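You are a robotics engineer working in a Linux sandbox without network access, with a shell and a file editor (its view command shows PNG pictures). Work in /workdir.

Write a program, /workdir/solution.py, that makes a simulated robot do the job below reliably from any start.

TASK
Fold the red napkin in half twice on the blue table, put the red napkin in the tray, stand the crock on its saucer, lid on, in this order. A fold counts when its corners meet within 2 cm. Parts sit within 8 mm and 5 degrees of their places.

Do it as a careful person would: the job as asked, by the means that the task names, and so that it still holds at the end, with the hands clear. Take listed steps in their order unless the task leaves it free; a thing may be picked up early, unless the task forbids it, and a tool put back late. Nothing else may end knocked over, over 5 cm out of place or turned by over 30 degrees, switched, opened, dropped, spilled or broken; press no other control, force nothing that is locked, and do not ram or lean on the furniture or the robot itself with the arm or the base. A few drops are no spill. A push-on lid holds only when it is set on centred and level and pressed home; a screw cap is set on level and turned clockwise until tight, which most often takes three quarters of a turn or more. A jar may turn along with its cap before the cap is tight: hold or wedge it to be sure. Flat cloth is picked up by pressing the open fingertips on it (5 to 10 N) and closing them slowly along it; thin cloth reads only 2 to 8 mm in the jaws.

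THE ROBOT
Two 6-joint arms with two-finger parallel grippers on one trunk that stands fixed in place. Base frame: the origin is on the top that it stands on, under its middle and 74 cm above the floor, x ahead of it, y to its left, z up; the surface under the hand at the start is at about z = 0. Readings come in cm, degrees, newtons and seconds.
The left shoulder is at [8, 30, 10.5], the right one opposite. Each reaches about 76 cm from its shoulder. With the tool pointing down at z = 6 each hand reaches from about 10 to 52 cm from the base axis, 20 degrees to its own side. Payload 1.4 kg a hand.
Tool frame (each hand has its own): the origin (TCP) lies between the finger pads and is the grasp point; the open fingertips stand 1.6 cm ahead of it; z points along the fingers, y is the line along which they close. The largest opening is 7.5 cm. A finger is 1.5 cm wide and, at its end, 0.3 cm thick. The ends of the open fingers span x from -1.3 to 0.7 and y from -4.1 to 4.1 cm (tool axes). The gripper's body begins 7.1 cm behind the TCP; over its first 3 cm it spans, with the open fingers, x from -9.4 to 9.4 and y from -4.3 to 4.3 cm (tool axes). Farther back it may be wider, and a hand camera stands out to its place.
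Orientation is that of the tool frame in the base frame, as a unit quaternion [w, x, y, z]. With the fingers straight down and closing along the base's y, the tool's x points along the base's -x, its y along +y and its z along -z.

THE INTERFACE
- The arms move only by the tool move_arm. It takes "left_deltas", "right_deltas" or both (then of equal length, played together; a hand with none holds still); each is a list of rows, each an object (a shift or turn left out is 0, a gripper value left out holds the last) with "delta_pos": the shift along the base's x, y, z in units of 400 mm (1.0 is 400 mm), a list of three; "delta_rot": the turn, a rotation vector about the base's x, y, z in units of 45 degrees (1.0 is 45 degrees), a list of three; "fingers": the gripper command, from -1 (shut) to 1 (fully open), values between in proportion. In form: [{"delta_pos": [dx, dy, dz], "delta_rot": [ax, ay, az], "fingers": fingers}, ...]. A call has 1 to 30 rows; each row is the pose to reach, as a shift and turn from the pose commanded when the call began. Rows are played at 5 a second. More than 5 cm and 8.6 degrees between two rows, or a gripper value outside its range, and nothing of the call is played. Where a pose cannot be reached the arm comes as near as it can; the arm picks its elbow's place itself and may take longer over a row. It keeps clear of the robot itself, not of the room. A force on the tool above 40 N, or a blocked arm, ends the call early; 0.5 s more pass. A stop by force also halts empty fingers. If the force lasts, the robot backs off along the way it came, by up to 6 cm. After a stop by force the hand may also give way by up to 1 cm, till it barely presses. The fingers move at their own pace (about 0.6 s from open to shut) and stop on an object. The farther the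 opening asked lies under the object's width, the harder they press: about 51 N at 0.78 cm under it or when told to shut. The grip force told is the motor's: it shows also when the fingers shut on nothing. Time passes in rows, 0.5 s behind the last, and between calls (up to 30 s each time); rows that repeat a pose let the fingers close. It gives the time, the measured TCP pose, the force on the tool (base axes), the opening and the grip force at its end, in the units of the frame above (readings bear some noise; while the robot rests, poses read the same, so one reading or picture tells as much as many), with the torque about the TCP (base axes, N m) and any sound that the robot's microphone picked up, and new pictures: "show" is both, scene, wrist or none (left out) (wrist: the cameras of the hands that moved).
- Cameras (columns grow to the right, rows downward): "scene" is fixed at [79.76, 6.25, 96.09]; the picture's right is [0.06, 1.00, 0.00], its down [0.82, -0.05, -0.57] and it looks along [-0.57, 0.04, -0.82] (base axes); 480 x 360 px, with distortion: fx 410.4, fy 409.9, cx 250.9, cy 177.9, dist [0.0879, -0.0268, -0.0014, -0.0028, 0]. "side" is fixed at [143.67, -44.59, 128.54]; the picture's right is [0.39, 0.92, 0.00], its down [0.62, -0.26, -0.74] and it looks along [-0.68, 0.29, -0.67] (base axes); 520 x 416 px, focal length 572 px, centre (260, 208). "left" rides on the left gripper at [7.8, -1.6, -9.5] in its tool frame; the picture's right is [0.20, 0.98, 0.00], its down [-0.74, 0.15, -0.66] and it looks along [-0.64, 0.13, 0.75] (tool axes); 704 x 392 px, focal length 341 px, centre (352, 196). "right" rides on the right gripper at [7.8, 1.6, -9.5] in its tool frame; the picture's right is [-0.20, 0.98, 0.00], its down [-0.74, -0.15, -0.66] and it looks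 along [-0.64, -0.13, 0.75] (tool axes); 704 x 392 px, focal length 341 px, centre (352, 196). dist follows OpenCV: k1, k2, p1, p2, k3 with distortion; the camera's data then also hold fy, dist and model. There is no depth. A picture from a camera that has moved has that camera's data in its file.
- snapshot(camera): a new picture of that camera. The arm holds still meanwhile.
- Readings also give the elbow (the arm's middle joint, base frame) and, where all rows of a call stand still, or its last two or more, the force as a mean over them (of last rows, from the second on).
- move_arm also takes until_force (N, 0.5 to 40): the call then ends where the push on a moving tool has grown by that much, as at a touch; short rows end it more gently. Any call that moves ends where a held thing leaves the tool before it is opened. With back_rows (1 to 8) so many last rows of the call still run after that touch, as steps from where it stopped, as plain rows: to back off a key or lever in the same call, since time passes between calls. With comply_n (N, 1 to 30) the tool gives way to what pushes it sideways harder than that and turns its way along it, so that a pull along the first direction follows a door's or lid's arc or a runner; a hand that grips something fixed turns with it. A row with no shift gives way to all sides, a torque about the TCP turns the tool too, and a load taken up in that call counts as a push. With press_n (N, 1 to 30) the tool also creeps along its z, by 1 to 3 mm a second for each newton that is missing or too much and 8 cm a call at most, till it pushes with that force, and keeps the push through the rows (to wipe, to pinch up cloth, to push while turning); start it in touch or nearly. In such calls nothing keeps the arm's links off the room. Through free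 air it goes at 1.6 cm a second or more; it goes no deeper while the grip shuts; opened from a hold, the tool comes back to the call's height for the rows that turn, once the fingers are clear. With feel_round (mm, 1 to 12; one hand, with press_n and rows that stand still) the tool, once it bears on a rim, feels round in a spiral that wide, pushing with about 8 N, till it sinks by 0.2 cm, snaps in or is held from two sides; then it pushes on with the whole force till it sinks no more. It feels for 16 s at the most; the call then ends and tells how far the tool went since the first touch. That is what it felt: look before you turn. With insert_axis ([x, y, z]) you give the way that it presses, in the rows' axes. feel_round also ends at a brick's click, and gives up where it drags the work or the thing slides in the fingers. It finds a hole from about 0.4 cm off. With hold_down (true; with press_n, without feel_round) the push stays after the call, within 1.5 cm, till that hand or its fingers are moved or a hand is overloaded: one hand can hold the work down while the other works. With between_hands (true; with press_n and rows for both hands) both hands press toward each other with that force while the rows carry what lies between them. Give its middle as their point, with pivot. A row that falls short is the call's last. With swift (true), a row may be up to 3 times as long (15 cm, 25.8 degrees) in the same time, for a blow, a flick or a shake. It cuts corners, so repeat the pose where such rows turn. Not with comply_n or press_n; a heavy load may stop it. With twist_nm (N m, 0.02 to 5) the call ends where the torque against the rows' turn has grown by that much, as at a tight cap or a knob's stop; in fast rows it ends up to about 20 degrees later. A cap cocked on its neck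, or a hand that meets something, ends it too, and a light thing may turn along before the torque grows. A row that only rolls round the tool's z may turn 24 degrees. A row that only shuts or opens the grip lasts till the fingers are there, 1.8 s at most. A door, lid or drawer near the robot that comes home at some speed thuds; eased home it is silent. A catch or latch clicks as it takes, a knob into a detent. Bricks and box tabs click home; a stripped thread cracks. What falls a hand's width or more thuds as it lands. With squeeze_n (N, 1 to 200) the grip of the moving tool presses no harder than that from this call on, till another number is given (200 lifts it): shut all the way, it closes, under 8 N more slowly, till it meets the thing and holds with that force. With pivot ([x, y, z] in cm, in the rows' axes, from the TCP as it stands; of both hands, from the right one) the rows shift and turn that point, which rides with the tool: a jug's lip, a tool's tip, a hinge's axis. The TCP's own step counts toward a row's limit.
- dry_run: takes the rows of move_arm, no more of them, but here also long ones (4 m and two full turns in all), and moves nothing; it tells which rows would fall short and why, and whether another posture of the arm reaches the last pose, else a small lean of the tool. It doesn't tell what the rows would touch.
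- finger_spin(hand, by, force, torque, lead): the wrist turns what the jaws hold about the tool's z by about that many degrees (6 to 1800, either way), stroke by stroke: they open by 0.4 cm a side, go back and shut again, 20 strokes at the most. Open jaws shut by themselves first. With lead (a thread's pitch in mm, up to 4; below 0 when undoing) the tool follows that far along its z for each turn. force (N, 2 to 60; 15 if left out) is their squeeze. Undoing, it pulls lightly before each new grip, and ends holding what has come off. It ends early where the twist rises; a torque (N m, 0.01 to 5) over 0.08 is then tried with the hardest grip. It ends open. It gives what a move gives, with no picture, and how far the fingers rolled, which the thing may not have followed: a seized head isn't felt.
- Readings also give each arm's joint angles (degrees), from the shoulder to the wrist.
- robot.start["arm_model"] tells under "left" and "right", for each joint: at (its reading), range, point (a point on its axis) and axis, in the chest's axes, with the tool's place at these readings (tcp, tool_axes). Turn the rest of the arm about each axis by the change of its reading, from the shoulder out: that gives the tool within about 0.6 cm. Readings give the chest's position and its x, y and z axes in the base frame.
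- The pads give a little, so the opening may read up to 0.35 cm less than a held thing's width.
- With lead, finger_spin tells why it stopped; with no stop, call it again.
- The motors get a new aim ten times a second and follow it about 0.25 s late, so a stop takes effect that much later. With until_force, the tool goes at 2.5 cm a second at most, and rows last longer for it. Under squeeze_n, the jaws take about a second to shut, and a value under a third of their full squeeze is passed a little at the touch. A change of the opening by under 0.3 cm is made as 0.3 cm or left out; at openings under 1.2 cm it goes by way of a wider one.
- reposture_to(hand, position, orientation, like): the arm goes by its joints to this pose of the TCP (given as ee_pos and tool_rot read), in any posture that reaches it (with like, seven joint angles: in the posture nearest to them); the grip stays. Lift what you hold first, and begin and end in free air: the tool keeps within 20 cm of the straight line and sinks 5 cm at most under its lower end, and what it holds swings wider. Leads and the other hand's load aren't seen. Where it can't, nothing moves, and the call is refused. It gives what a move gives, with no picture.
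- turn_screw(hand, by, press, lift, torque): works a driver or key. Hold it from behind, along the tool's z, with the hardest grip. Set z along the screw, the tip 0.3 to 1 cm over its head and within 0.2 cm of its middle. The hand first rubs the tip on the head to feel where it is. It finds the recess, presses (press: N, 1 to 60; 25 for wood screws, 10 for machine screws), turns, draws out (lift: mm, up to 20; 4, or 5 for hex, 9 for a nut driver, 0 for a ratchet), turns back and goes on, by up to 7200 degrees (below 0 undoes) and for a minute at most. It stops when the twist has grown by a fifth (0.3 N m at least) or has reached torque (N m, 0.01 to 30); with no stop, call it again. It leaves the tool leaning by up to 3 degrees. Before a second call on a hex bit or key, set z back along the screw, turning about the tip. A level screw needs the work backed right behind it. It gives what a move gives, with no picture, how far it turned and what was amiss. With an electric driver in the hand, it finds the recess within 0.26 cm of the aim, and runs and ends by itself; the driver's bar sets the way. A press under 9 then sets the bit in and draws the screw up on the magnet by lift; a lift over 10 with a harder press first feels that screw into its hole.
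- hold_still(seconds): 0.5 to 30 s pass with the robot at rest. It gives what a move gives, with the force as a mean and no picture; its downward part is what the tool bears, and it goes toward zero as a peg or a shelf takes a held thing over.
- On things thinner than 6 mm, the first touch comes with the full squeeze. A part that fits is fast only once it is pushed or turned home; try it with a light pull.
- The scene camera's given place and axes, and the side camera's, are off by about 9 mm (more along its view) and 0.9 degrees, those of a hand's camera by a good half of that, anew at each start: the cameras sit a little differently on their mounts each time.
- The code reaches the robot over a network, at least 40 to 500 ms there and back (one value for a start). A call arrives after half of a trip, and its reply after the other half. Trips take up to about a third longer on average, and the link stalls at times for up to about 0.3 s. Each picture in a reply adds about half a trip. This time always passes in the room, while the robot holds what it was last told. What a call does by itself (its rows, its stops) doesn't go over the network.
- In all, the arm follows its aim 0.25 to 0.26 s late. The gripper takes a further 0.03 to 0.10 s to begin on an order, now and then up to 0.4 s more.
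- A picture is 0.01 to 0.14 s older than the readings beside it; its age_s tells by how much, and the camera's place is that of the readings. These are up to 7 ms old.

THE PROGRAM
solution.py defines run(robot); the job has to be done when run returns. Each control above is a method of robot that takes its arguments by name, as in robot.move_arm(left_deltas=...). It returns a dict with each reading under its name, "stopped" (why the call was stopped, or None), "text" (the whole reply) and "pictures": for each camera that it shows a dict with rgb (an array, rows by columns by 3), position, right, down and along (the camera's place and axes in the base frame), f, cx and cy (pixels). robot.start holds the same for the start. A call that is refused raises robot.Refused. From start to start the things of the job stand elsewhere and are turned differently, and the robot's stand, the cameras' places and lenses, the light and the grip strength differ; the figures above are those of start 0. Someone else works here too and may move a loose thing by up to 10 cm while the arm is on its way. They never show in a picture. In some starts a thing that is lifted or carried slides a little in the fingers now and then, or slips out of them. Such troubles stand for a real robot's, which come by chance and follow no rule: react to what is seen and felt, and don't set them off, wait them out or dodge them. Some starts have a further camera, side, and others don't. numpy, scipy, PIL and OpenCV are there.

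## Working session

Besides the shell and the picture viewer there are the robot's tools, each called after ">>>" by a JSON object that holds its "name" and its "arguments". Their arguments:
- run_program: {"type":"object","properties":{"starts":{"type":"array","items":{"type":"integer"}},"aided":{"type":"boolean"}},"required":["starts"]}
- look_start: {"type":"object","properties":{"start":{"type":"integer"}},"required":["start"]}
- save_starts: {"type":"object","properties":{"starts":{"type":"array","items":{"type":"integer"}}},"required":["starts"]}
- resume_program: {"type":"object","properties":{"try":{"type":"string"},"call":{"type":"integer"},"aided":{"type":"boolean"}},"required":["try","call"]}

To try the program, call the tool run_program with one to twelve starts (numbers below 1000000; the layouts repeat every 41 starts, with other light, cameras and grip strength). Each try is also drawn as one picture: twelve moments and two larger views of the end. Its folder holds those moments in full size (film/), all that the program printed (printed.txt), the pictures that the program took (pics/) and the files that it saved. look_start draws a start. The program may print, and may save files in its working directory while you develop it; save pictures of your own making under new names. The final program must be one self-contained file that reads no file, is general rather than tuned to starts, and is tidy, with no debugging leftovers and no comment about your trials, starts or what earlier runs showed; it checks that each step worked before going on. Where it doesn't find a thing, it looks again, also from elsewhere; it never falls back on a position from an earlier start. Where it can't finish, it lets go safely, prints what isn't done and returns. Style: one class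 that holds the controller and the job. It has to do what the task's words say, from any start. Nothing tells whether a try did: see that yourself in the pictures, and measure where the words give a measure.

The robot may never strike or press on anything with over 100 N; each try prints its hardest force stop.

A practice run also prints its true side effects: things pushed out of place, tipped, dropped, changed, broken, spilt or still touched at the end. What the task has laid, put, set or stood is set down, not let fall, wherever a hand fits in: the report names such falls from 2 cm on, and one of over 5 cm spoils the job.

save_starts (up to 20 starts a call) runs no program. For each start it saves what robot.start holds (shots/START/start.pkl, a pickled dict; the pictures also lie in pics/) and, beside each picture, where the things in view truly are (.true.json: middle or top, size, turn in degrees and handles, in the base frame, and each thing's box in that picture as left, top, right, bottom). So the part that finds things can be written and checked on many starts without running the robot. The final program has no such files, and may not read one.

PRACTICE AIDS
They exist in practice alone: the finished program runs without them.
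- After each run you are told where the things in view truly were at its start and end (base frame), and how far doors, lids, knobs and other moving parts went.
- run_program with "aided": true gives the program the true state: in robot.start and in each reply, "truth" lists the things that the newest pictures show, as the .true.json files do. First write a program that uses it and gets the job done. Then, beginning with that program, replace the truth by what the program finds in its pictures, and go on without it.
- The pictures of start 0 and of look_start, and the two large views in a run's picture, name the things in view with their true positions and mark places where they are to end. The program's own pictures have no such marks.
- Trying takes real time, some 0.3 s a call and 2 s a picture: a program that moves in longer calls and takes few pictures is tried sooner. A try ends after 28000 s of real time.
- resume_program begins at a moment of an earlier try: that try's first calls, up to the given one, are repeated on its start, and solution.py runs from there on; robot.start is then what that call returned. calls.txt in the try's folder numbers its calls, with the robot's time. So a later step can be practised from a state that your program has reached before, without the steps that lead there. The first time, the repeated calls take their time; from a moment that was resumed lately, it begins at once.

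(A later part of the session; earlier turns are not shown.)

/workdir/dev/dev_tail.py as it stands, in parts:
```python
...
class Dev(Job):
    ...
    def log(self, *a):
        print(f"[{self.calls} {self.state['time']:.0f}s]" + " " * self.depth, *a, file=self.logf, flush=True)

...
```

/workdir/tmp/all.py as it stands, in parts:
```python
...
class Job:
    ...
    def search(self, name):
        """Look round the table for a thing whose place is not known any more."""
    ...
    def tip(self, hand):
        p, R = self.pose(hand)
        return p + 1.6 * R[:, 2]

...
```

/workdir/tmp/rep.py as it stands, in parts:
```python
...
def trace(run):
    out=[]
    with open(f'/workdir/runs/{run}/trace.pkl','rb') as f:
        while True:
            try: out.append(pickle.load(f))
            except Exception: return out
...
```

```bash
cd /workdir; for s in 1855 1861; do echo == $s; grep -v "nap \|let_go\|errors\|place err\|  ! " runs/060_start$s/log.txt | grep -v " P " | cut -c1-200 | sed 's/box \[[^s]*sides/sides/; s/ y \[.*\] w / w /' | head -75; done
```

```text
== 1855
[21 28s] zone [ 33.5 -21.    0. ] 0.0 right ()
[21 28s] > spread
[24 31s]  map area 282 sides [18.93 22.63 23.63 12.99] blunt [2.02 1.11 4.99 2.1 ] ragged 4.71
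[24 31s]  > draw_out shape282
[31 45s]   pinch right [31.6, -12.7] at [ 31.24 -14.54  -0.05] op 4.0 w 0.2 corner 1 at 2.3
[39 62s]   map area 501 sides [35.07 21.25 32.91 25.32] blunt [ 0.74  6.92  0.43 14.86] ragged 9.33
[45 75s]   pinch left [42.0, -14.2] at [ 40.87 -15.9    0.65] op 4.0 w 0.0 corner 3 at 5.6
[51 83s]   map area 427 sides [51.96 26.87 31.68 12.47] blunt [ 0.94 20.82  1.71  2.44] ragged 6.73
[58 98s]   pinch left [42.2, -15.5] at [ 41.01 -17.56   0.74] op 5.0 w 0.18 corner 3 at 1.7
[58 98s]  > open_out
[58 98s]   > lay_out
[65 113s]   < lay_out 37.66
[71 121s]   map area 355 sides [ 7.48 35.96 18.01 34.15] blunt [0.33 1.25 3.93 6.59] ragged 4.58
[77 132s]   pinch right [26.8, -23.6] at [ 24.63 -23.32  -0.16] op 4.0 w 0.15 corner 2 at 0.2
[77 132s]   > lay_out
[83 148s]   < lay_out 26.75
[91 160s]   map area 840 sides [25.75 28.63 31.82 32.17] blunt [0.36 0.55 1.76 0.92] ragged 1.57
[99 172s]  map area 851 sides [22.42 30.3  32.35 32.37] blunt [0.14 0.53 1.76 1.18] ragged 3.86
[106 186s]  pinch left [40.4, -4.0] at [38.12 -3.8   0.24] op 4.0 w 0.2 corner 0 at 2.1
[113 197s]  pinch right [46.0, -32.6] at [ 44.53 -31.22  -0.22] op 4.0 w 0.15 corner 1 at 0.1
[113 197s]  > open_out
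[113 197s]   > lay_out
[118 211s]   < lay_out 29.58
[124 220s]   map area 821 sides [24.83 31.58 27.5  31.29] blunt [1.59 0.77 1.03 0.39] ragged 1.41
[132 232s]  map area 825 sides [27.49 31.27 25.99 31.63] blunt [2.39 1.19 0.86 0.59] ragged 1.29
[132 232s]  > take_side {l:([40.9, -7.3] [-0.6, -0.8]) r:([42.8, -35.5] [-0.7, 0.7])}
[139 249s]   pinch left [40.9, -7.3] at [39.24 -8.41  0.29] op 4.0 w 0.15 corner 3 at 1.4
[139 249s]   pinch right [42.8, -35.5] at [ 41.25 -34.58  -0.27] op 4.0 w 0.2 corner 2 at 0.6
[139 249s]  > lay_out
[144 262s]  < lay_out 30.66
[152 274s]  map area 987 sides [31.25 31.46 31.25 31.84] blunt [0.4  1.43 0.38 1.5 ] ragged 0.65
[152 274s]  > smooth (([47.1, -36.0] [-0.7, 0.7]))
[162 292s]  > smooth (([15.9, -4.1] [0.7, -0.7]))
[177 316s]  map area 972 sides [31.65 31.02 31.29 30.97] blunt [0.13 1.59 0.51 0.95] ragged 0.60
[186 334s]  pinch left [41.5, -3.7] at [39.53 -3.43  0.23] op 4.0 w 0.0 corner 0 at 6.3
[192 341s]  map area 979 sides [30.76 31.35 32.1  30.92] blunt [0.46 1.15 0.77 0.54] ragged 0.70
[198 352s]  pinch left [39.0, -3.5] at [36.58 -3.49  0.16] op 5.0 w 0.18 corner 0 at 4.6
[204 363s]  pinch right [43.8, -32.1] at [ 42.4  -30.77  -0.23] op 4.0 w 0.18 corner 1 at 0.7
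[204 363s]  > open_out
[204 363s]   > lay_out
[209 376s]   < lay_out 30.48
[217 389s]   map area 761 sides [23.09 31.21 26.96 31.84] blunt [1.3  1.98 1.38 0.61] ragged 2.63
[227 404s]  map area 779 sides [24.38 31.03 25.35 31.85] blunt [1.6  0.38 0.29 0.72] ragged 0.79
[227 404s]  > take_side {l:([15.3, -5.9] [0.8, -0.6]) r:([17.6, -35.0] [0.6, 0.8])}
[233 421s]   pinch left [15.3, -5.9] at [17.2  -7.08  0.38] op 4.0 w 0.0 corner 0 at 5.8
[233 421s]   pinch right [17.6, -35.0] at [ 19.66 -34.89   0.07] op 4.0 w 0.22 corner 1 at 3.0
[239 428s]   map area 760 sides [23.2  31.3  25.72 32.1 ] blunt [1.71 1.21 1.69 0.7 ] ragged 1.20
[245 441s]   pinch left [16.8, -6.3] at [18.59 -7.44  0.29] op 4.0 w 0.22 corner 0 at 3.2
[245 441s]  > lay_out
[250 454s]  < lay_out 29.09
[258 466s]  map area 795 sides [25.33 31.36 24.7  32.17] blunt [1.92 0.22 0.18 0.41] ragged 0.48
[258 466s]  > take_side {l:([38.4, -6.3] [-0.6, -0.8]) r:([40.8, -35.6] [-0.7, 0.7])}
[265 484s]   pinch left [38.4, -6.3] at [36.78 -7.5   0.19] op 4.0 w 0.2 corner 3 at 1.8
[265 484s]   pinch right [40.8, -35.6] at [ 39.31 -34.62  -0.27] op 4.0 w 0.15 corner 2 at 1.3
[265 484s]  > lay_out
[270 498s]  < lay_out 31.91
[278 510s]  map area 982 sides [30.72 31.98 31.3  31.39] blunt [0.35 0.8  0.56 0.86] ragged 0.54
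[278 510s] < spread (shape982 [[47.2, -3.4], [16.5, -4.9], [18.0, -36.8], [49.2, -34.7]] {l:([17.7, -6.2] [0.7, -0.7]) r:([18.7, -35.5] [0.7, 0.7])})
[278 510s] > fold_once [[47.2, -3.4], [16.5, -4.9], [18.0, -36.8], [49.2, -34.7]] {l:([17.7, -6.2] [0.7, -0.7]) r:([18.7, -35.5] [0.7, 0.7])}
[280 514s]  > take_side {l:([17.7, -6.2] [0.7, -0.7]) r:([18.7, -35.5] [0.7, 0.7])}
[287 532s]   pinch left [17.7, -6.2] at [19.28 -7.78  0.26] op 4.0 w 0.18 corner 3 at 0.7
[287 532s]   pinch right [18.7, -35.5] at [ 20.63 -35.35   0.02] op 4.0 w 0.18 corner 2 at 1.8
[296 545s] < fold_once [[46.4, -3.6], [30.7, -3.9], [31.2, -35.3], [46.9, -35.0]]
[297 545s] > square_up [[46.4, -3.6], [30.7, -3.9], [31.2, -35.3], [46.9, -35.0]] [-0.3, 0.9, 0.9, -0.3]
[297 545s]  > shove [[46.4, -3.6], [30.7, -3.9], [31.2, -35.3], [46.9, -35.0]] [-2.0, -2.0]
[304 558s]  < shove [[44.4, -5.6], [28.7, -5.9], [29.2, -37.3], [44.9, -37.0]]
[313 573s]  map area 493 sides [15.44 32.11 15.87 30.61] blunt [0.4  0.42 0.56 0.39] ragged 0.44
[313 573s]  > shove [[46.4, -5.1], [31.0, -4.1], [30.6, -36.2], [46.4, -35.7]] [-8.0, -2.0]
[319 585s]  < shove [[38.4, -7.1], [23.0, -6.1], [22.6, -38.2], [38.4, -37.7]]
[324 593s]  map area 487 sides [15.61 31.92 15.82 30.52] blunt [0.27 0.58 0.29 0.51] ragged 0.85
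[324 593s]  > smooth (([44.0, -9.0] [-0.8, -0.6]) ([39.0, -39.2] [-0.6, 0.8]))
[340 620s]  map area 492 sides [15.74 32.02 16.11 30.44] blunt [0.26 0.57 0.53 0.32] ragged 0.70
[340 620s] < square_up [[44.6, -9.6], [29.5, -5.3], [22.5, -36.6], [38.4, -39.4]]
[340 620s] > fold_again [[44.6, -9.6], [29.5, -5.3], [22.5, -36.6], [38.4, -39.4]] [-0.3, 0.9, 0.9, -0.3]
[348 635s]  pinch right [36.7, -8.9] at [ 36.06 -11.71  -0.14] op 6.0 w 0.22 corner 3 at 4.4
== 1861
[21 22s] zone [30. -1.  0.] 0.0 right ()
[21 22s] > spread
[26 28s]  map area 211 sides [18.51 15.6  19.35 10.29] blunt [1.75 0.06 2.49 3.41] ragged 2.85
[26 28s]  > draw_out shape211
[33 38s]   pinch right [21.7, 4.7] at [22.97  3.35  0.57] op 4.0 w 0.16 corner 2 at 0.5
[41 56s]   map area 565 sides [21.23 41.97 20.62 47.15] blunt [ 4.64  4.57  1.12 13.25] ragged 9.86
[47 67s]   pinch left [34.5, 15.1] at [32.87 14.08  0.01] op 4.0 w 0.23 corner 0 at 2.4
[47 67s]  > open_out
[47 67s]   > lay_out
[52 79s]   < lay_out 41.34
[58 88s]   map area 380 sides [ 8.6  44.38 24.65 37.57] blunt [ 4.32  2.35  3.14 13.39] ragged 8.84
[64 98s]   pinch right [33.8, -0.9] at [31.76 -0.9   0.3 ] op 4.0 w 0.18 corner 1 at 0.7
[64 98s]   > lay_out
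[70 113s]   < lay_out 31.13
[76 120s]   map area 529 sides [12.64 28.24 26.83 32.13] blunt [4.14 1.92 0.24 1.12] ragged 4.48
[82 132s]   pinch right [35.8, -10.5] at [ 33.81 -10.47   0.12] op 4.0 w 0.16 corner 2 at 3.2
[82 132s]   > lay_out
[88 146s]   < lay_out 39.61
[94 154s]   map area 260 sides [ 9.5  43.07  9.72 43.06] blunt [7.45 0.6  7.42 1.53] ragged 4.66
[100 166s]   pinch right [24.5, -1.8] at [22.66 -1.74  0.44] op 4.0 w 0.83 corner 1 at 5.6
[100 166s]   > lay_out
[106 180s]   < lay_out 28.54
[112 187s]   map area 258 sides [ 9.4  24.8  17.8  25.77] blunt [3.47 3.36 0.29 1.09] ragged 5.00
[124 203s]  map area 262 sides [ 9.98 26.5  18.47 25.28] blunt [7.11 0.13 0.4  0.41] ragged 6.14
[124 203s]  > draw_out shape262
[131 218s]   pinch right [17.9, 12.8] at [18.05 10.97  0.82] op 4.0 w 0.18 corner 0 at 1.3
[139 240s]   map area 355 sides [17.3  42.26  7.73 43.35] blunt [9.58 0.68 0.38 4.6 ] ragged 5.58
[145 252s]   pinch left [23.4, 13.8] at [24.04 11.98  0.05] op 4.0 w 0.16 corner 2 at 1.9
[145 252s]  > open_out
[145 252s]   > lay_out
[151 267s]   < lay_out 40.99
[157 275s]   map area 345 sides [ 9.3  37.07 22.62 41.7 ] blunt [ 3.93  1.98  1.21 17.85] ragged 7.89
[163 286s]   pinch right [32.8, -1.6] at [30.98 -0.88  0.27] op 4.0 w 0.18 corner 1 at 1.2
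[163 286s]   > lay_out
[169 300s]   < lay_out 27.59
[177 311s]   map area 702 sides [23.32 29.08 25.01 30.95] blunt [1.42 3.2  1.05 0.69] ragged 3.06
[189 327s]  map area 701 sides [22.88 28.86 24.1  30.77] blunt [1.23 0.73 0.29 0.66] ragged 0.87
[189 327s]  > take_side {l:([34.5, 11.3] [-0.7, -0.7]) r:([35.6, -16.8] [-0.7, 0.7])}
[195 337s]   pinch left [34.5, 11.3] at [33.1   9.99  0.02] op 4.0 w 0.18 corner 3 at 0.3
[195 337s]   pinch right [35.6, -16.8] at [ 34.41 -15.27   0.04] op 4.0 w 0.16 corner 0 at 0.2
[195 337s]  > lay_out
[200 350s]  < lay_out 29.79
[210 364s]  map area 950 sides [31.22 31.22 30.14 30.86] blunt [0.42 1.22 0.64 1.07] ragged 0.58
[210 364s]  > smooth (([42.9, -17.6] [-0.7, 0.7]))
[217 379s]  > smooth (([14.5, 14.3] [0.7, -0.7]))
[230 399s]  map area 954 sides [30.95 30.93 31.06 30.97] blunt [0.81 0.5  0.78 0.63] ragged 0.54
[230 399s] < spread (shape954 [[45.8, 13.3], [14.8, 13.7], [11.6, -17.0], [42.7, -17.5]] {l:([15.7, 12.5] [0.7, -0.8]) r:([12.3, -15.7] [0.8, 0.6])})
[230 399s] > fold_once [[45.8, 13.3], [14.8, 13.7], [11.6, -17.0], [42.7, -17.5]] {l:([15.7, 12.5] [0.7, -0.8]) r:([12.3, -15.7] [0.8, 0.6])}
[232 403s]  > take_side {l:([15.7, 12.5] [0.7, -0.8]) r:([12.3, -15.7] [0.8, 0.6])}
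[237 413s]   pinch left [15.7, 12.5] at [16.9  10.93  0.2 ] op 4.0 w 0.18 corner 3 at 0.4
[237 413s]   pinch right [12.3, -15.7] at [ 13.73 -14.38   0.26] op 4.0 w 0.13 corner 0 at 0.9
[246 426s] < fold_once [[46.0, 13.1], [30.4, 15.1], [26.6, -15.6], [42.2, -17.6]]
[247 426s] > square_up [[46.0, 13.1], [30.4, 15.1], [26.6, -15.6], [42.2, -17.6]] [0.9, -0.3, -0.3, 0.9]
[247 426s]  > shove [[46.0, 13.1], [30.4, 15.1], [26.6, -15.6], [42.2, -17.6]] [-14.0, 0.0]
[255 441s]  < shove [[32.0, 13.1], [16.4, 15.1], [12.6, -15.6], [28.2, -17.6]]
[262 453s]  map area 491 sides [16.42 31.44 15.47 30.46] blunt [0.64 0.61 0.45 0.45] ragged 0.57
[262 453s]  > smooth (([37.9, 10.0] [-0.9, -0.4]) ([26.9, -18.4] [-0.4, 0.9]))
[277 478s]  map area 497 sides [16.75 31.52 15.43 30.63] blunt [1.08 0.57 0.66 0.39] ragged 0.92
[298 512s]  map area 486 sides [15.71 31.69 15.92 30.02] blunt [0.58 0.5  0.62 0.3 ] ragged 0.46
[320 550s]  map area 485 sides [15.53 30.41 15.95 31.26] blunt [0.77 1.1  0.79 0.9 ] ragged 0.97
[339 582s]  map area 476 sides [15.84 30.43 15.94 29.9 ] blunt [0.62 0.76 0.84 0.75] ragged 0.52
[360 620s]  map area 483 sides [14.95 30.71 16.36 31.49] blunt [0.71 0.7  0.54 1.12] ragged 0.50
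[372 641s] real 2135
```

```bash
cd /workdir; for s in 1846 1849 1868 1871 1874 1882; do echo == $s; grep " P \| X \|Error\|WATCH" runs/060_start$s/log.txt | cut -c1-170 | sed 's/  */ /g' | head -32; done
```

```text
== 1846
[178 378s] P doubled folded 1.1 [-0.2 0.7 1.4 0.5] [-0.3 0.3 0.1 0.1]
[183 387s] P doubled mapped 1.1 [-0.2 0.7 1.4 0.5] [-0.3 0.3 0.1 0.1]
[200 419s] P doubled mapped 0.7 [-0.3 0.3 0.7 0.1] [-0.3 0.1 0.1 0.1]
[200 419s] P misfit 0 [ 0.08 -0.48] sides [15.8 32.1 15.8 29.4] ragged 0.6
[200 419s] P misfit 3 [-0.34 -0.25] sides [15.8 32.1 15.8 29.4] ragged 0.6
[216 454s] P doubled mapped 0.6 [-0.2 0.2 0.6 0.1] [-0.4 0.1 0.1 0.1]
[216 454s] P misfit 0 [ 0.16 -0.57] sides [15.6 32.2 15.9 29.5] ragged 0.6
[216 454s] P misfit 3 [-0.32 -0.25] sides [15.6 32.2 15.9 29.5] ragged 0.6
[232 490s] P doubled mapped 0.6 [-0.3 0.2 0.6 0.1] [-0.4 0.1 0.1 0.1]
[232 490s] P misfit 0 [ 0.36 -0.49] sides [15.8 32. 15.8 29.3] ragged 0.7
[232 490s] P misfit 3 [-0.29 -0.24] sides [15.8 32. 15.8 29.3] ragged 0.7
[232 490s] P tug doubled [-0.5 0.36]
[251 528s] P doubled mapped 0.9 [-0.4 0.4 0.8 0.1] [-0.3 0.2 0.1 0.1]
[251 528s] P misfit 0 [0.17 0.13] sides [15.5 31.8 15.8 30.5] ragged 0.4
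[251 528s] P misfit 3 [-0.39 0.23] sides [15.5 31.8 15.8 30.5] ragged 0.4
[267 560s] P quartered unstroked 1.8 [-0.1 0.1 0. ] [-1.6 -0.7 0.4] [-0.6 -0.5 1.3] A z 0.1 top 2.4
[274 572s] P quartered unstroked 1.8 [-0.1 0.2 0. ] [-1.6 -0.7 0.2] [-0.4 -1. 0.7] A z 0.1 top 2.1
[283 588s] P quartered mapped 1.8 [-0.1 0.1 0. ] [-1.6 -0.7 0.2] [-0.5 -1.1 0.7] A z 0.1 top 2.1
[283 588s] P misfit 0 [ 0.62 -0.84] sides [16.2 16.8 16.1 15.7] ragged 1.1
[283 588s] P tug quartered [-0.74 -0.73]
[299 619s] P quartered mapped 1.5 [-0.2 0.2 0. ] [-1.3 -0.3 0.2] [-0. -0.4 1. ] A z 0.1 top 2.1
[299 619s] P misfit 0 [-0.62 3.71] sides [15.9 16.9 15.8 15.3] ragged 1.1
[299 619s] P tug quartered [3.66 0.86]
== 1849
[134 252s] P doubled folded 0.9 [-0.3 0.2 1.1 0.3] [0.3 0. 0.2 0.1]
[147 278s] P doubled mapped 0.9 [-0.1 0.3 1. 0.2] [0.4 0. 0.2 0.1]
[162 304s] P doubled mapped 0.8 [-0.2 0.3 1. 0.3] [0.3 0. 0.2 0.1]
[177 333s] P doubled mapped 0.9 [-0.1 0.3 1.1 0.3] [0.3 0.1 0.2 0.1]
[188 353s] P doubled mapped 0.4 [-0.1 0.2 0.4 0.1] [ 0.4 -0.1 0.1 0.1]
[188 353s] P misfit 0 [-0.01 0.19] sides [15.5 31.7 16. 30.9] ragged 0.5
[188 353s] P misfit 3 [ 0.11 -0.08] sides [15.5 31.7 16. 30.9] ragged 0.5
[203 381s] P quartered unstroked 9.1 [ 0.4 -0.3 0. ] [-3.2 0.3 0.7] [4.2 4.3 3.9] A z 0.1 top 4.0
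[210 392s] P quartered unstroked 3.8 [ 0.4 -0.3 0. ] [-3.1 0.3 1.1] [-2. 1. 1.8] A z 0.1 top 1.9
[220 407s] P quartered mapped 3.7 [ 0.4 -0.3 0. ] [-3.2 -0.1 0.3] [-2.4 0.1 0.9] A z 0.1 top 1.9
[220 407s] P misfit 0 [-0.16 -0.06] sides [15.9 17.6 16.1 17. ] ragged 1.2
[221 407s] P quartered unstroked 3.7 [ 0.4 -0.3 0. ] [-3.2 -0.1 0.3] [-2.4 0.1 0.9] A z 0.1 top 1.9
[232 427s] P quartered mapped 3.7 [ 0.4 -0.3 0. ] [-3.2 -0.2 0.2] [-2.4 -0.1 0.8] A z 0.1 top 1.9
[232 427s] P misfit 0 [-0.81 -0.09] sides [15.7 17.6 16.2 18. ] ragged 1.1
[232 427s] P tug quartered [-0.28 0.77]
[250 456s] P quartered mapped 3.5 [ 0.4 -0.3 0. ] [-3.1 -0.2 0.4] [-0.6 0.4 0.9] A z 0.1 top 2.1
[250 456s] P misfit 0 [-1.91 0.88] sides [15.3 17.7 16.1 17.5] ragged 1.5
[250 456s] P tug quartered [0.49 2.05]
[266 483s] P quartered mapped 5.8 [ 0.2 -0.4 0. ] [-3.2 -0.3 0.3] [ 2.5 -0. 0.5] A z 0.1 top 3.5
[266 483s] P misfit 0 [-1.63 0.91] sides [15.2 17.3 16.1 17.2] ragged 1.7
[266 483s] P tug quartered [0.55 1.78]
[281 506s] P quartered mapped 6.7 [ 0.2 -0.2 0. ] [-0.6 0.1 2.5] [ 5.6 -0.9 0.3] A z 0.1 top 3.3
[281 506s] P misfit 0 None sides [15.9 14. 16.1 16.1] ragged 1.3
[282 506s] P quartered unstroked 6.7 [ 0.2 -0.2 0. ] [-0.6 0.1 2.5] [ 5.6 -0.9 0.3] A z 0.1 top 3.3
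[291 523s] P quartered mapped 7.5 [ 0.2 -0.2 0. ] [-2. -0.5 0.8] [ 5.5 -0.8 0.2] A z 0.1 top 3.4
[291 523s] P misfit 0 None sides [16.2 14. 16. 16.8] ragged 1.0
[291 523s] X fold_again the napkin's corners do not meet
== 1868
[147 262s] P doubled folded 2.0 [-0.4 -0.2 0.1 0.1] [0.3 0.5 2. 0.1]
[161 286s] P doubled mapped 2.1 [-0.3 -0.1 0.1 0.1] [0.1 0.8 2. 0.1]
[176 307s] P doubled mapped 1.3 [-0.3 -0.1 0.1 0.1] [0.1 0.2 1.4 0.1]
[176 307s] P misfit 0 [-0.01 -0.03] sides [15.3 31.9 16. 31.2] ragged 0.5
[176 307s] P misfit 3 [ 0.01 -0.24] sides [15.3 31.9 16. 31.2] ragged 0.5
[192 338s] P quartered unstroked 3.5 [ 0. -0.3 0.1] [-2.9 1.3 1.3] [-0.5 2.3 0.2] A z 0.1 top 3.7
[200 350s] P quartered unstroked 3.0 [ 0. -0.2 0. ] [-2.7 0.1 1.3] [-0.4 1.2 0.2] A z 0.1 top 3.2
[210 364s] P quartered mapped 3.1 [ 0.1 -0.3 0. ] [-2.7 -0.1 1.2] [-0.7 0.8 0.3] A z 0.1 top 3.3
[210 364s] P misfit 0 [-0.88 1.47] sides [15.9 15.9 16.1 17. ] ragged 2.0
[210 364s] P tug quartered [1.56 0.71]
[225 386s] P quartered mapped 2.6 [ 0.2 -0.4 0.1] [-2.1 -0.4 1.4] [-0.1 0.2 0.4] A z 0.1 top 3.4
[225 386s] P misfit 0 [-1.32 1.11] sides [16.2 13.5 16.4 17.8] ragged 0.7
[225 386s] P tug quartered [1.25 1.18]
[239 406s] P quartered mapped 2.6 [ 0.3 -0.6 0. ] [-2. -1.1 1.1] [-0.2 -0.6 0.4] A z 0.1 top 3.3
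[239 406s] P misfit 0 [-1.78 1.19] sides [16.3 13.6 16.6 17.9] ragged 0.6
[239 406s] P tug quartered [1.35 1.67]
[254 427s] P quartered mapped 3.3 [ 0.2 -0.6 0. ] [-2.2 -1.2 1.1] [ 1.1 -1. 1.2] A z 0.1 top 3.2
[254 427s] P misfit 0 [-1.43 0.97] sides [16.2 13.7 16.7 17.8] ragged 0.7
[254 427s] P tug quartered [1.06 1.37]
[267 446s] P quartered mapped 4.3 [ 0.4 -0.4 0.2] [-0. -1.4 1.5] [ 3.8 -1.7 1.3] A z 0.1 top 3.2
[267 446s] P misfit 0 [-1.12 1.04] sides [16.4 14.1 16.9 16.8] ragged 0.5
[267 446s] P tug quartered [0.95 1.19]
[283 468s] P quartered mapped 5.3 [ 0. -0.6 0.3] [ 1.4 -2.6 1.3] [ 4.7 -1.7 1.6] A z 0.1 top 3.2
[283 468s] P misfit 0 [0.03 0.69] sides [17.5 14.3 17.5 17.3] ragged 0.9
[283 468s] X fold_again the napkin's corners do not meet
== 1871
[174 288s] P doubled folded 1.2 [0.1 0.3 0.2 0.1] [-0.1 0.4 1.2 0.1]
[189 314s] P doubled mapped 1.3 [0.1 0.2 0.2 0.1] [-0.1 0.6 1.2 0.1]
[204 337s] P doubled mapped 0.8 [0.1 0.2 0.2 0.1] [-0.7 0.2 0.3 0.1]
[204 337s] P misfit 0 [ 0.08 -0.1 ] sides [16.1 32.1 15.7 31.2] ragged 0.7
[204 337s] P misfit 3 [-0.08 0.17] sides [16.1 32.1 15.7 31.2] ragged 0.7
[219 362s] P quartered unstroked 1.7 [-0.7 0.2 0. ] [-1.3 0.2 1.1] [-0.5 -0.3 0.8] A z 0.1 top 1.8
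[226 371s] P quartered unstroked 1.7 [-0.6 0.2 0. ] [-1.2 0.2 1.2] [-0.5 -0.4 0.9] A z 0.1 top 1.7
[235 382s] P quartered mapped 1.7 [-0.7 0.3 0. ] [-1.4 0.2 0.9] [-0.7 -0.4 0.8] A z 0.1 top 1.7
[235 382s] P misfit 0 [ 0.39 -0.19] sides [16.3 16.4 15.9 15.7] ragged 0.6
[246 401s] P tray pinched 1.7 [-0.6 0.3 0. ] [-1.3 0.3 1. ] [-0.7 -0.4 0.8] A z 0.1 top 4.2
[256 425s] P tray mapped 1.7 [-0.5 0.3 0. ] [-1.2 0.4 1.1] [-0.7 -0. 1. ] A z 0.7 top 3.4
[261 430s] P tray mapped 1.7 [-0.5 0.3 0. ] [-1.2 0.4 1.1] [-0.7 -0. 1. ] A z 0.7 top 3.4
[261 430s] P misfit 0 [ 0.31 -0.05] sides [15.7 14.9 14.5 16.1] ragged 0.5
== 1874
[220 427s] P doubled folded 0.5 [-0.3 0.4 0.1 0.1] [ 0.4 -0.3 0.2 0.3]
[235 455s] P doubled mapped 0.7 [-0.4 0.6 0.1 0.1] [ 0.5 -0.2 0.2 0.3]
[248 481s] P doubled mapped 0.5 [-0.2 0.4 0.1 0.1] [ 0.4 -0.3 0.1 0.1]
[248 481s] P misfit 0 [-0.14 0.2 ] sides [15.9 32.2 15.7 30.7] ragged 0.4
[248 481s] P misfit 3 [ 0.02 -0.68] sides [15.9 32.2 15.7 30.7] ragged 0.4
[264 511s] P quartered unstroked 2.3 [ 0.3 -0.3 0.1] [-1. 0.8 1.6] [0.6 0.7 1.8] A z 0.1 top 2.3
[271 522s] P quartered unstroked 2.2 [ 0.4 -0.3 0. ] [-1. 0.7 1.4] [0.3 0.5 1.5] A z 0.1 top 2.0
[282 541s] P quartered mapped 2.2 [ 0.4 -0.3 0. ] [-1. 0.7 1.4] [0.2 0.4 1.5] A z 0.1 top 2.0
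[282 541s] P misfit 0 [0.97 0.26] sides [15.9 15.4 16.3 16.6] ragged 0.5
[282 541s] P tug quartered [-0.01 -1. ]
[299 570s] P quartered mapped 3.4 [ 0.3 -0.2 0. ] [-2.1 2.1 1. ] [-1.2 0.7 1.5] A z 0.1 top 2.1
[299 570s] P misfit 0 [-0.21 0.37] sides [14.9 15.7 16.3 15.8] ragged 0.6
[309 598s] P tray pinched 3.3 [ 0.3 -0.2 0. ] [-2.2 1.7 0.9] [-1.4 0.4 1.2] A z 0.1 top 3.9
[317 620s] P tray mapped 3.3 [0.3 0.1 0.1] [-2.2 2.2 0.8] [-1.3 0.7 1.1] A z 0.7 top 3.3
[322 630s] P tray mapped 3.3 [0.3 0.1 0.1] [-2.2 2.2 0.8] [-1.3 0.7 1.1] A z 0.7 top 3.3
[322 630s] P misfit 0 [0.98 0.44] sides [16.1 13.4 14.6 17. ] ragged 1.0
[322 630s] P tug tray [ 0.44 -0.97]
== 1882
[171 335s] P doubled folded 2.0 [-0.2 0.9 0.4 0.1] [-0.8 1.9 0.7 0.8]
[187 367s] P doubled mapped 2.1 [-0.1 0.8 0.4 0.1] [-0.8 1.9 0.6 0.8]
[202 398s] P doubled mapped 1.7 [-0.2 0.7 0.5 0.1] [-0.6 1.7 0.6 0.7]
[202 398s] P misfit 0 [0.15 0.32] sides [15.7 32. 16.4 29.7] ragged 0.6
[202 398s] P misfit 3 [-0.33 1.54] sides [15.7 32. 16.4 29.7] ragged 0.6
[202 398s] P tug doubled [1.49 0.51]
[223 438s] P doubled mapped 2.0 [-0.4 0.8 0.3 0.1] [0.6 1.8 0.5 0.7]
[223 438s] P misfit 0 [0.07 0.61] sides [15.9 31.8 16.1 30.6] ragged 0.5
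[223 438s] P misfit 3 [0.03 4.89] sides [15.9 31.8 16.1 30.6] ragged 0.5
[223 438s] P tug doubled [4.85 0.68]
[245 478s] P doubled mapped 1.3 [-0.6 0.8 0.1 0.1] [0.6 1.2 0.5 0.6]
[245 478s] P misfit 0 [0.17 0.6 ] sides [15.8 31.3 15. 31.1] ragged 0.5
[245 478s] P misfit 3 [0.27 3.96] sides [15.8 31.3 15. 31.1] ragged 0.5
[245 478s] P tug doubled [3.82 1.1 ]
[266 517s] P doubled mapped 1.6 [-1. 0.8 0.1 0.1] [1.5 0.4 0.2 0.5]
[266 517s] P misfit 0 [-0.83 0.37] sides [15.8 31.2 15.7 32.9] ragged 0.9
[266 517s] P misfit 3 None sides [15.8 31.2 15.7 32.9] ragged 0.9
[275 533s] P doubled mapped 1.6 [-1. 0.8 0.1 0.1] [1.5 0.4 0.2 0.5]
[275 533s] P misfit 0 [0.19 0.25] sides [15.6 31.9 15.3 32.2] ragged 1.1
[275 533s] P misfit 3 None sides [15.6 31.9 15.3 32.2] ragged 1.1
[293 570s] P doubled mapped 1.6 [-0.9 0.9 0.1 0.1] [ 1.6 0. -0.1 0. ]
[293 570s] P misfit 0 [-1.27 0.34] sides [15.5 31.6 15.6 32.8] ragged 1.1
[293 570s] P misfit 3 [2.56 0.74] sides [15.5 31.6 15.6 32.8] ragged 1.1
[293 570s] X square_up the napkin's corners do not meet
```

```bash
cd /workdir; cat tmp/rep.py | head -40; cat > tmp/f2.py <<'E'
import sys, glob, pickle, re, numpy as np
sys.path.insert(0,'/workdir/tmp')
np.set_printoptions(precision=1, suppress=True, linewidth=200)
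def load(p):
    out=[]
    with open(p,'rb') as f:
        while True:
            try: out.append(pickle.load(f))
            except Exception: break
    return out
for d in sorted(glob.glob('runs/060_*')):
    T=load(d+'/trace.pkl')
    ev=[t for t in T if t[0]=='ev']
    for i,e in enumerate(ev):
        if e[2]=='note' and e[3]['what']=='unstroked' and ev[i-1][3]['stage']=='doubled':
            ids=e[3]['ids']; C0=ev[i-1][3]['C'][ids]; C1=e[3]['C'][ids]
            u=(C0[2]+C0[3]-C0[0]-C0[1])[:2]; u/=np.linalg.norm(u); F=np.array([u,e[3]['frame'][1]])
            loc=lambda p: F@(p[:2]-C0[0,:2])
            L=open(d+'/log.txt').read().split('> fold_again')[1]
            pin=re.search(r'pinch (\w+) \[(.*?)\] at \[(.*?)\].* z (\[.*?\]) w (\S+)',L); lg=re.search(r"let_go \{'\w+': '\[(.*?)\]",L)
            sp=np.array(pin.group(3).split(),float); tip=np.array(lg.group(1).split(','),float)
            box=np.array(eval(re.search(r'(\[\[.*?\]\])',L).group(1)))
            print(d[-4:],pin.group(1),'w',pin.group(5),'z',pin.group(4),'before',*[loc(c) for c in C0[1:]],'box',*[loc(b) for b in box])
            print('     spot',loc(sp),'tip',loc(tip),tip[2],'after',*[np.r_[loc(c),c[2]] for c in C1])
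E
python3 tmp/f2.py
```

```text
import json,glob,pickle,sys,os
open('/workdir/tmp/all.py','w').write(''.join(open(_f).read() for _f in sorted(glob.glob('/workdir/dev/p[0-9]*.py')))); exec(compile(open('/workdir/tmp/all.py').read(),'/workdir/tmp/all.py','exec'))
np.set_printoptions(precision=2,suppress=True,linewidth=200)
NAMES = {"saucer": "saucer", "lid": "crock lid", "crock": "soup crock", "tray": "tray", "napkin": "red napkin"}
def things(s):
    T={}
    for f in glob.glob(f'/workdir/shots/{s}/pics/*.true.json') or glob.glob(f'/workdir/shots/{s%41}/pics/*.true.json'):
        for t in json.load(open(f))['things']: T[t['name']]=t
    return T
class FakeRobot:
    def __init__(s,start): s.start=start
def trace(run):
    out=[]
    with open(f'/workdir/runs/{run}/trace.pkl','rb') as f:
        while True:
            try: out.append(pickle.load(f))
            except Exception: return out
def replay(run,calls=None,fresh=False):
    """job, views as they were (or with zero errors when fresh)"""
    tr=[t for t in trace(run) if t[0]=='view']; j=Job(FakeRobot(tr[0][4])); V=[]
    files={n:iter(sorted(glob.glob(f'/workdir/runs/{run}/pics/*_{n}.png'),key=lambda f:int(f.split('/')[-1].split('_')[0]))[-sum(t[2]==n for t in tr):]) for n in ('left','right','scene','side')}
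    for _,call,name,pic,state,errors,places,truth in tr:
        f=next(files[name])
        if calls is not None and call not in calls: continue
        j.state=state
        if not fresh: j.errors=errors; j.places=places
        v=j.view(name,dict(pic,rgb=cv2.imread(f)[...,::-1].copy())); v['call']=call; v['truth']=truth; v['places']=places; V.append(v)
    return j,V
def montage(ims,cols,scale=1,out='/workdir/tmp/m.png'):
    ims=[cv2.resize(i,None,fx=scale,fy=scale,interpolation=cv2.INTER_AREA if scale<1 else cv2.INTER_CUBIC) for i in ims]
    H=max(i.shape[0] for i in ims);W=max(i.shape[1] for i in ims); M=np.zeros((-(-len(ims)//cols)*H,cols*W,3),np.uint8)
    for k,i in enumerate(ims): M[k//cols*H:k//cols*H+i.shape[0],k%cols*W:k%cols*W+i.shape[1]]=i if i.ndim==3 else i[...,None]
    cv2.imwrite(out,M[...,::-1])
1846 right w 0.4 z [0.0, -0.0, -1.0] before [-0.3  0.2] [30.3  0.8] [29.8  0.4] box [30.2  0.7] [31.1 16.2] [-0.6 16. ] [-0.3  0.1]
     spot [26.2  8.4] tip [3.1 7.5] 2.3 after [1.  0.3 0.1] [0.9 0.4 0.1] [-0.6 -0.5  0.5] [ 0.4 -0.2  1.4]
1849 right w 0.27 z [0.0, -0.0, -1.0] before [ 0.4 -0.1] [30.7  0.2] [30.5 -0. ] box [30.6 -0. ] [31.  15.5] [-0.7 15.8] [-0.4 -0.2]
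     spot [26.6  7.8] tip [3.  7.4] 2.2 after [1.  0.5 0.1] [1.5 0.2 0.1] [-2.2  0.7  0.8] [5.3 4.8 4. ]
1868 left w 0.22 z [-0.0, -0.0, -1.0] before [0.1 0.2] [30.8 -0.1] [30.5  0. ] box [30.8  0.2] [31.2 15.4] [-0.8 15.7] [-0.4 -0.3]
     spot [26.5  7.7] tip [3.3 7.2] 2.0 after [ 0.9 -0.   0.1] [ 0.9 -0.3  0.2] [-2.   1.3  1.4] [0.4 2.2 0.3]
1871 right w 0.68 z [-0.0, -0.0, -1.0] before [-0.7  0.2] [30.  1.] [30.1  0.8] box [30.5  0.9] [31.3 17. ] [-0.8 15.7] [-0.7 -0. ]
     spot [26.7  9.2] tip [2.8 8. ] 2.3 after [0.5 0.2 0.1] [-0.2  0.4  0.1] [-0.8  0.4  1.2] [ 0.  -0.1  0.9]
1874 right w 0.27 z [-0.0, -0.0, -1.0] before [ 0.4 -0.3] [30.2 -0.4] [30.  -0.7] box [30.4 -0.9] [30.9 15. ] [-1.2 15.6] [-0.3 -0.1]
     spot [26.2  7.4] tip [2.9 8. ] 2.3 after [0.  0.3 0.1] [ 0.3 -0.   0.2] [-1.   1.1  1.7] [0.6 1.  1.9]
```

```bash
cd /workdir; ls dev; ls runs | awk -F_ '{a[$1]=a[$1]" "substr($2,6)} END{for(k in a) print k, a[k]}' | sort | cut -c1-60 | tr '\n' ';'; for f in dev/x2[0-9]*.py; do echo "-- $f: $(grep -m2 -i 'def \|"""' $f | tr '\n' ' ' | cut -c1-150)"; done
```

```text
a_core.py
b_exp.py
build.sh
dev_tail.py
main.py
p1_geom.py
p2_vision.py
p3_cloth.py
p4_base.py
p5_spread.py
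p6_fold.py
p7_crock.py
p8_job.py
res.py
x1.py
x10.py
x11.py
x12.py
x13.py
x14.py
x15.py
x16.py
x17.py
x18.py
x19.py
x2.py
x20.py
x21.py
x22.py
x23.py
x24.py
x25.py
x26.py
x27.py
x28.py
x29.py
x3.py
x30.py
x31.py
x32.py
x33.py
x34.py
x35.py
x4.py
x5.py
x6.py
x7.py
x8.py
x9.py
xh.py
xv.py
003  0;004  0;005  0;006  0 12 13 7;007  0 10 6 9;009  0 1 100 13 18 20 21 22 25 34 59 6;010  0 1 11 13 18 2 21 22 3 34 4 5;011  0 1 11 13 18 2 21 22 3 34 4 5;012  5;013  5;014  0 1 11 13 19 2 22 29 3 5 6 9;015  0 128 173 216 259 309 329 375 429 43 480 85;016  0 128 173 216 259 309 329 375 429 43 480 85;017  492 535 577 624 657 708 776 801 827 888 931 979;018  202 206 293 345 372 439 470 494 540 586 660 702;019  540;020  540;021  540;022  540;023  1038 1082 1129 1174 1218 1263 1272 820 864 907 952 994;024  1129;025  1314 1357 1402 1446 1491 1534 1579 1622 1667 1709 1752 ;026  1804 1806 1807 1809 1813 1815 1817 1819 1825 1826 1831 ;027  1804;028  1804;029  1804;030  1804;031  1804;032  1804;033  1804;034  1804;035  1804;036  1804;037  1804;038  1804;039  1804;040  1804;041  1804;042  1804;043  1804;044  1804;045  1804;046  1804;047  1804;048  1804;049  1804;050  1804;051  1804;052  1804;053  1804;054  1804;055  1804;056  1804;057  1804;058  1804;059  1804;060  1846 1849 1851 1852 1855 1861 1862 1868 1871 1874 1878 ;-- dev/x20.py: def experiment(j): def trial(j): 
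-- dev/x21.py: def experiment(j): def trial(j): 
-- dev/x22.py: def spy(j):     """Logs the truth round tugs and measurements.""" 
-- dev/x23.py: def experiment(j): def trial(j): 
-- dev/x24.py: def experiment(j): def trial(j): 
-- dev/x25.py: def experiment(j): def trial(j): 
-- dev/x26.py: def experiment(j): def trial(j): 
-- dev/x27.py: def experiment(j): def trial(j): 
-- dev/x28.py: def experiment(j): def trial(j): 
-- dev/x29.py: def experiment(j): def trial(j): 
```

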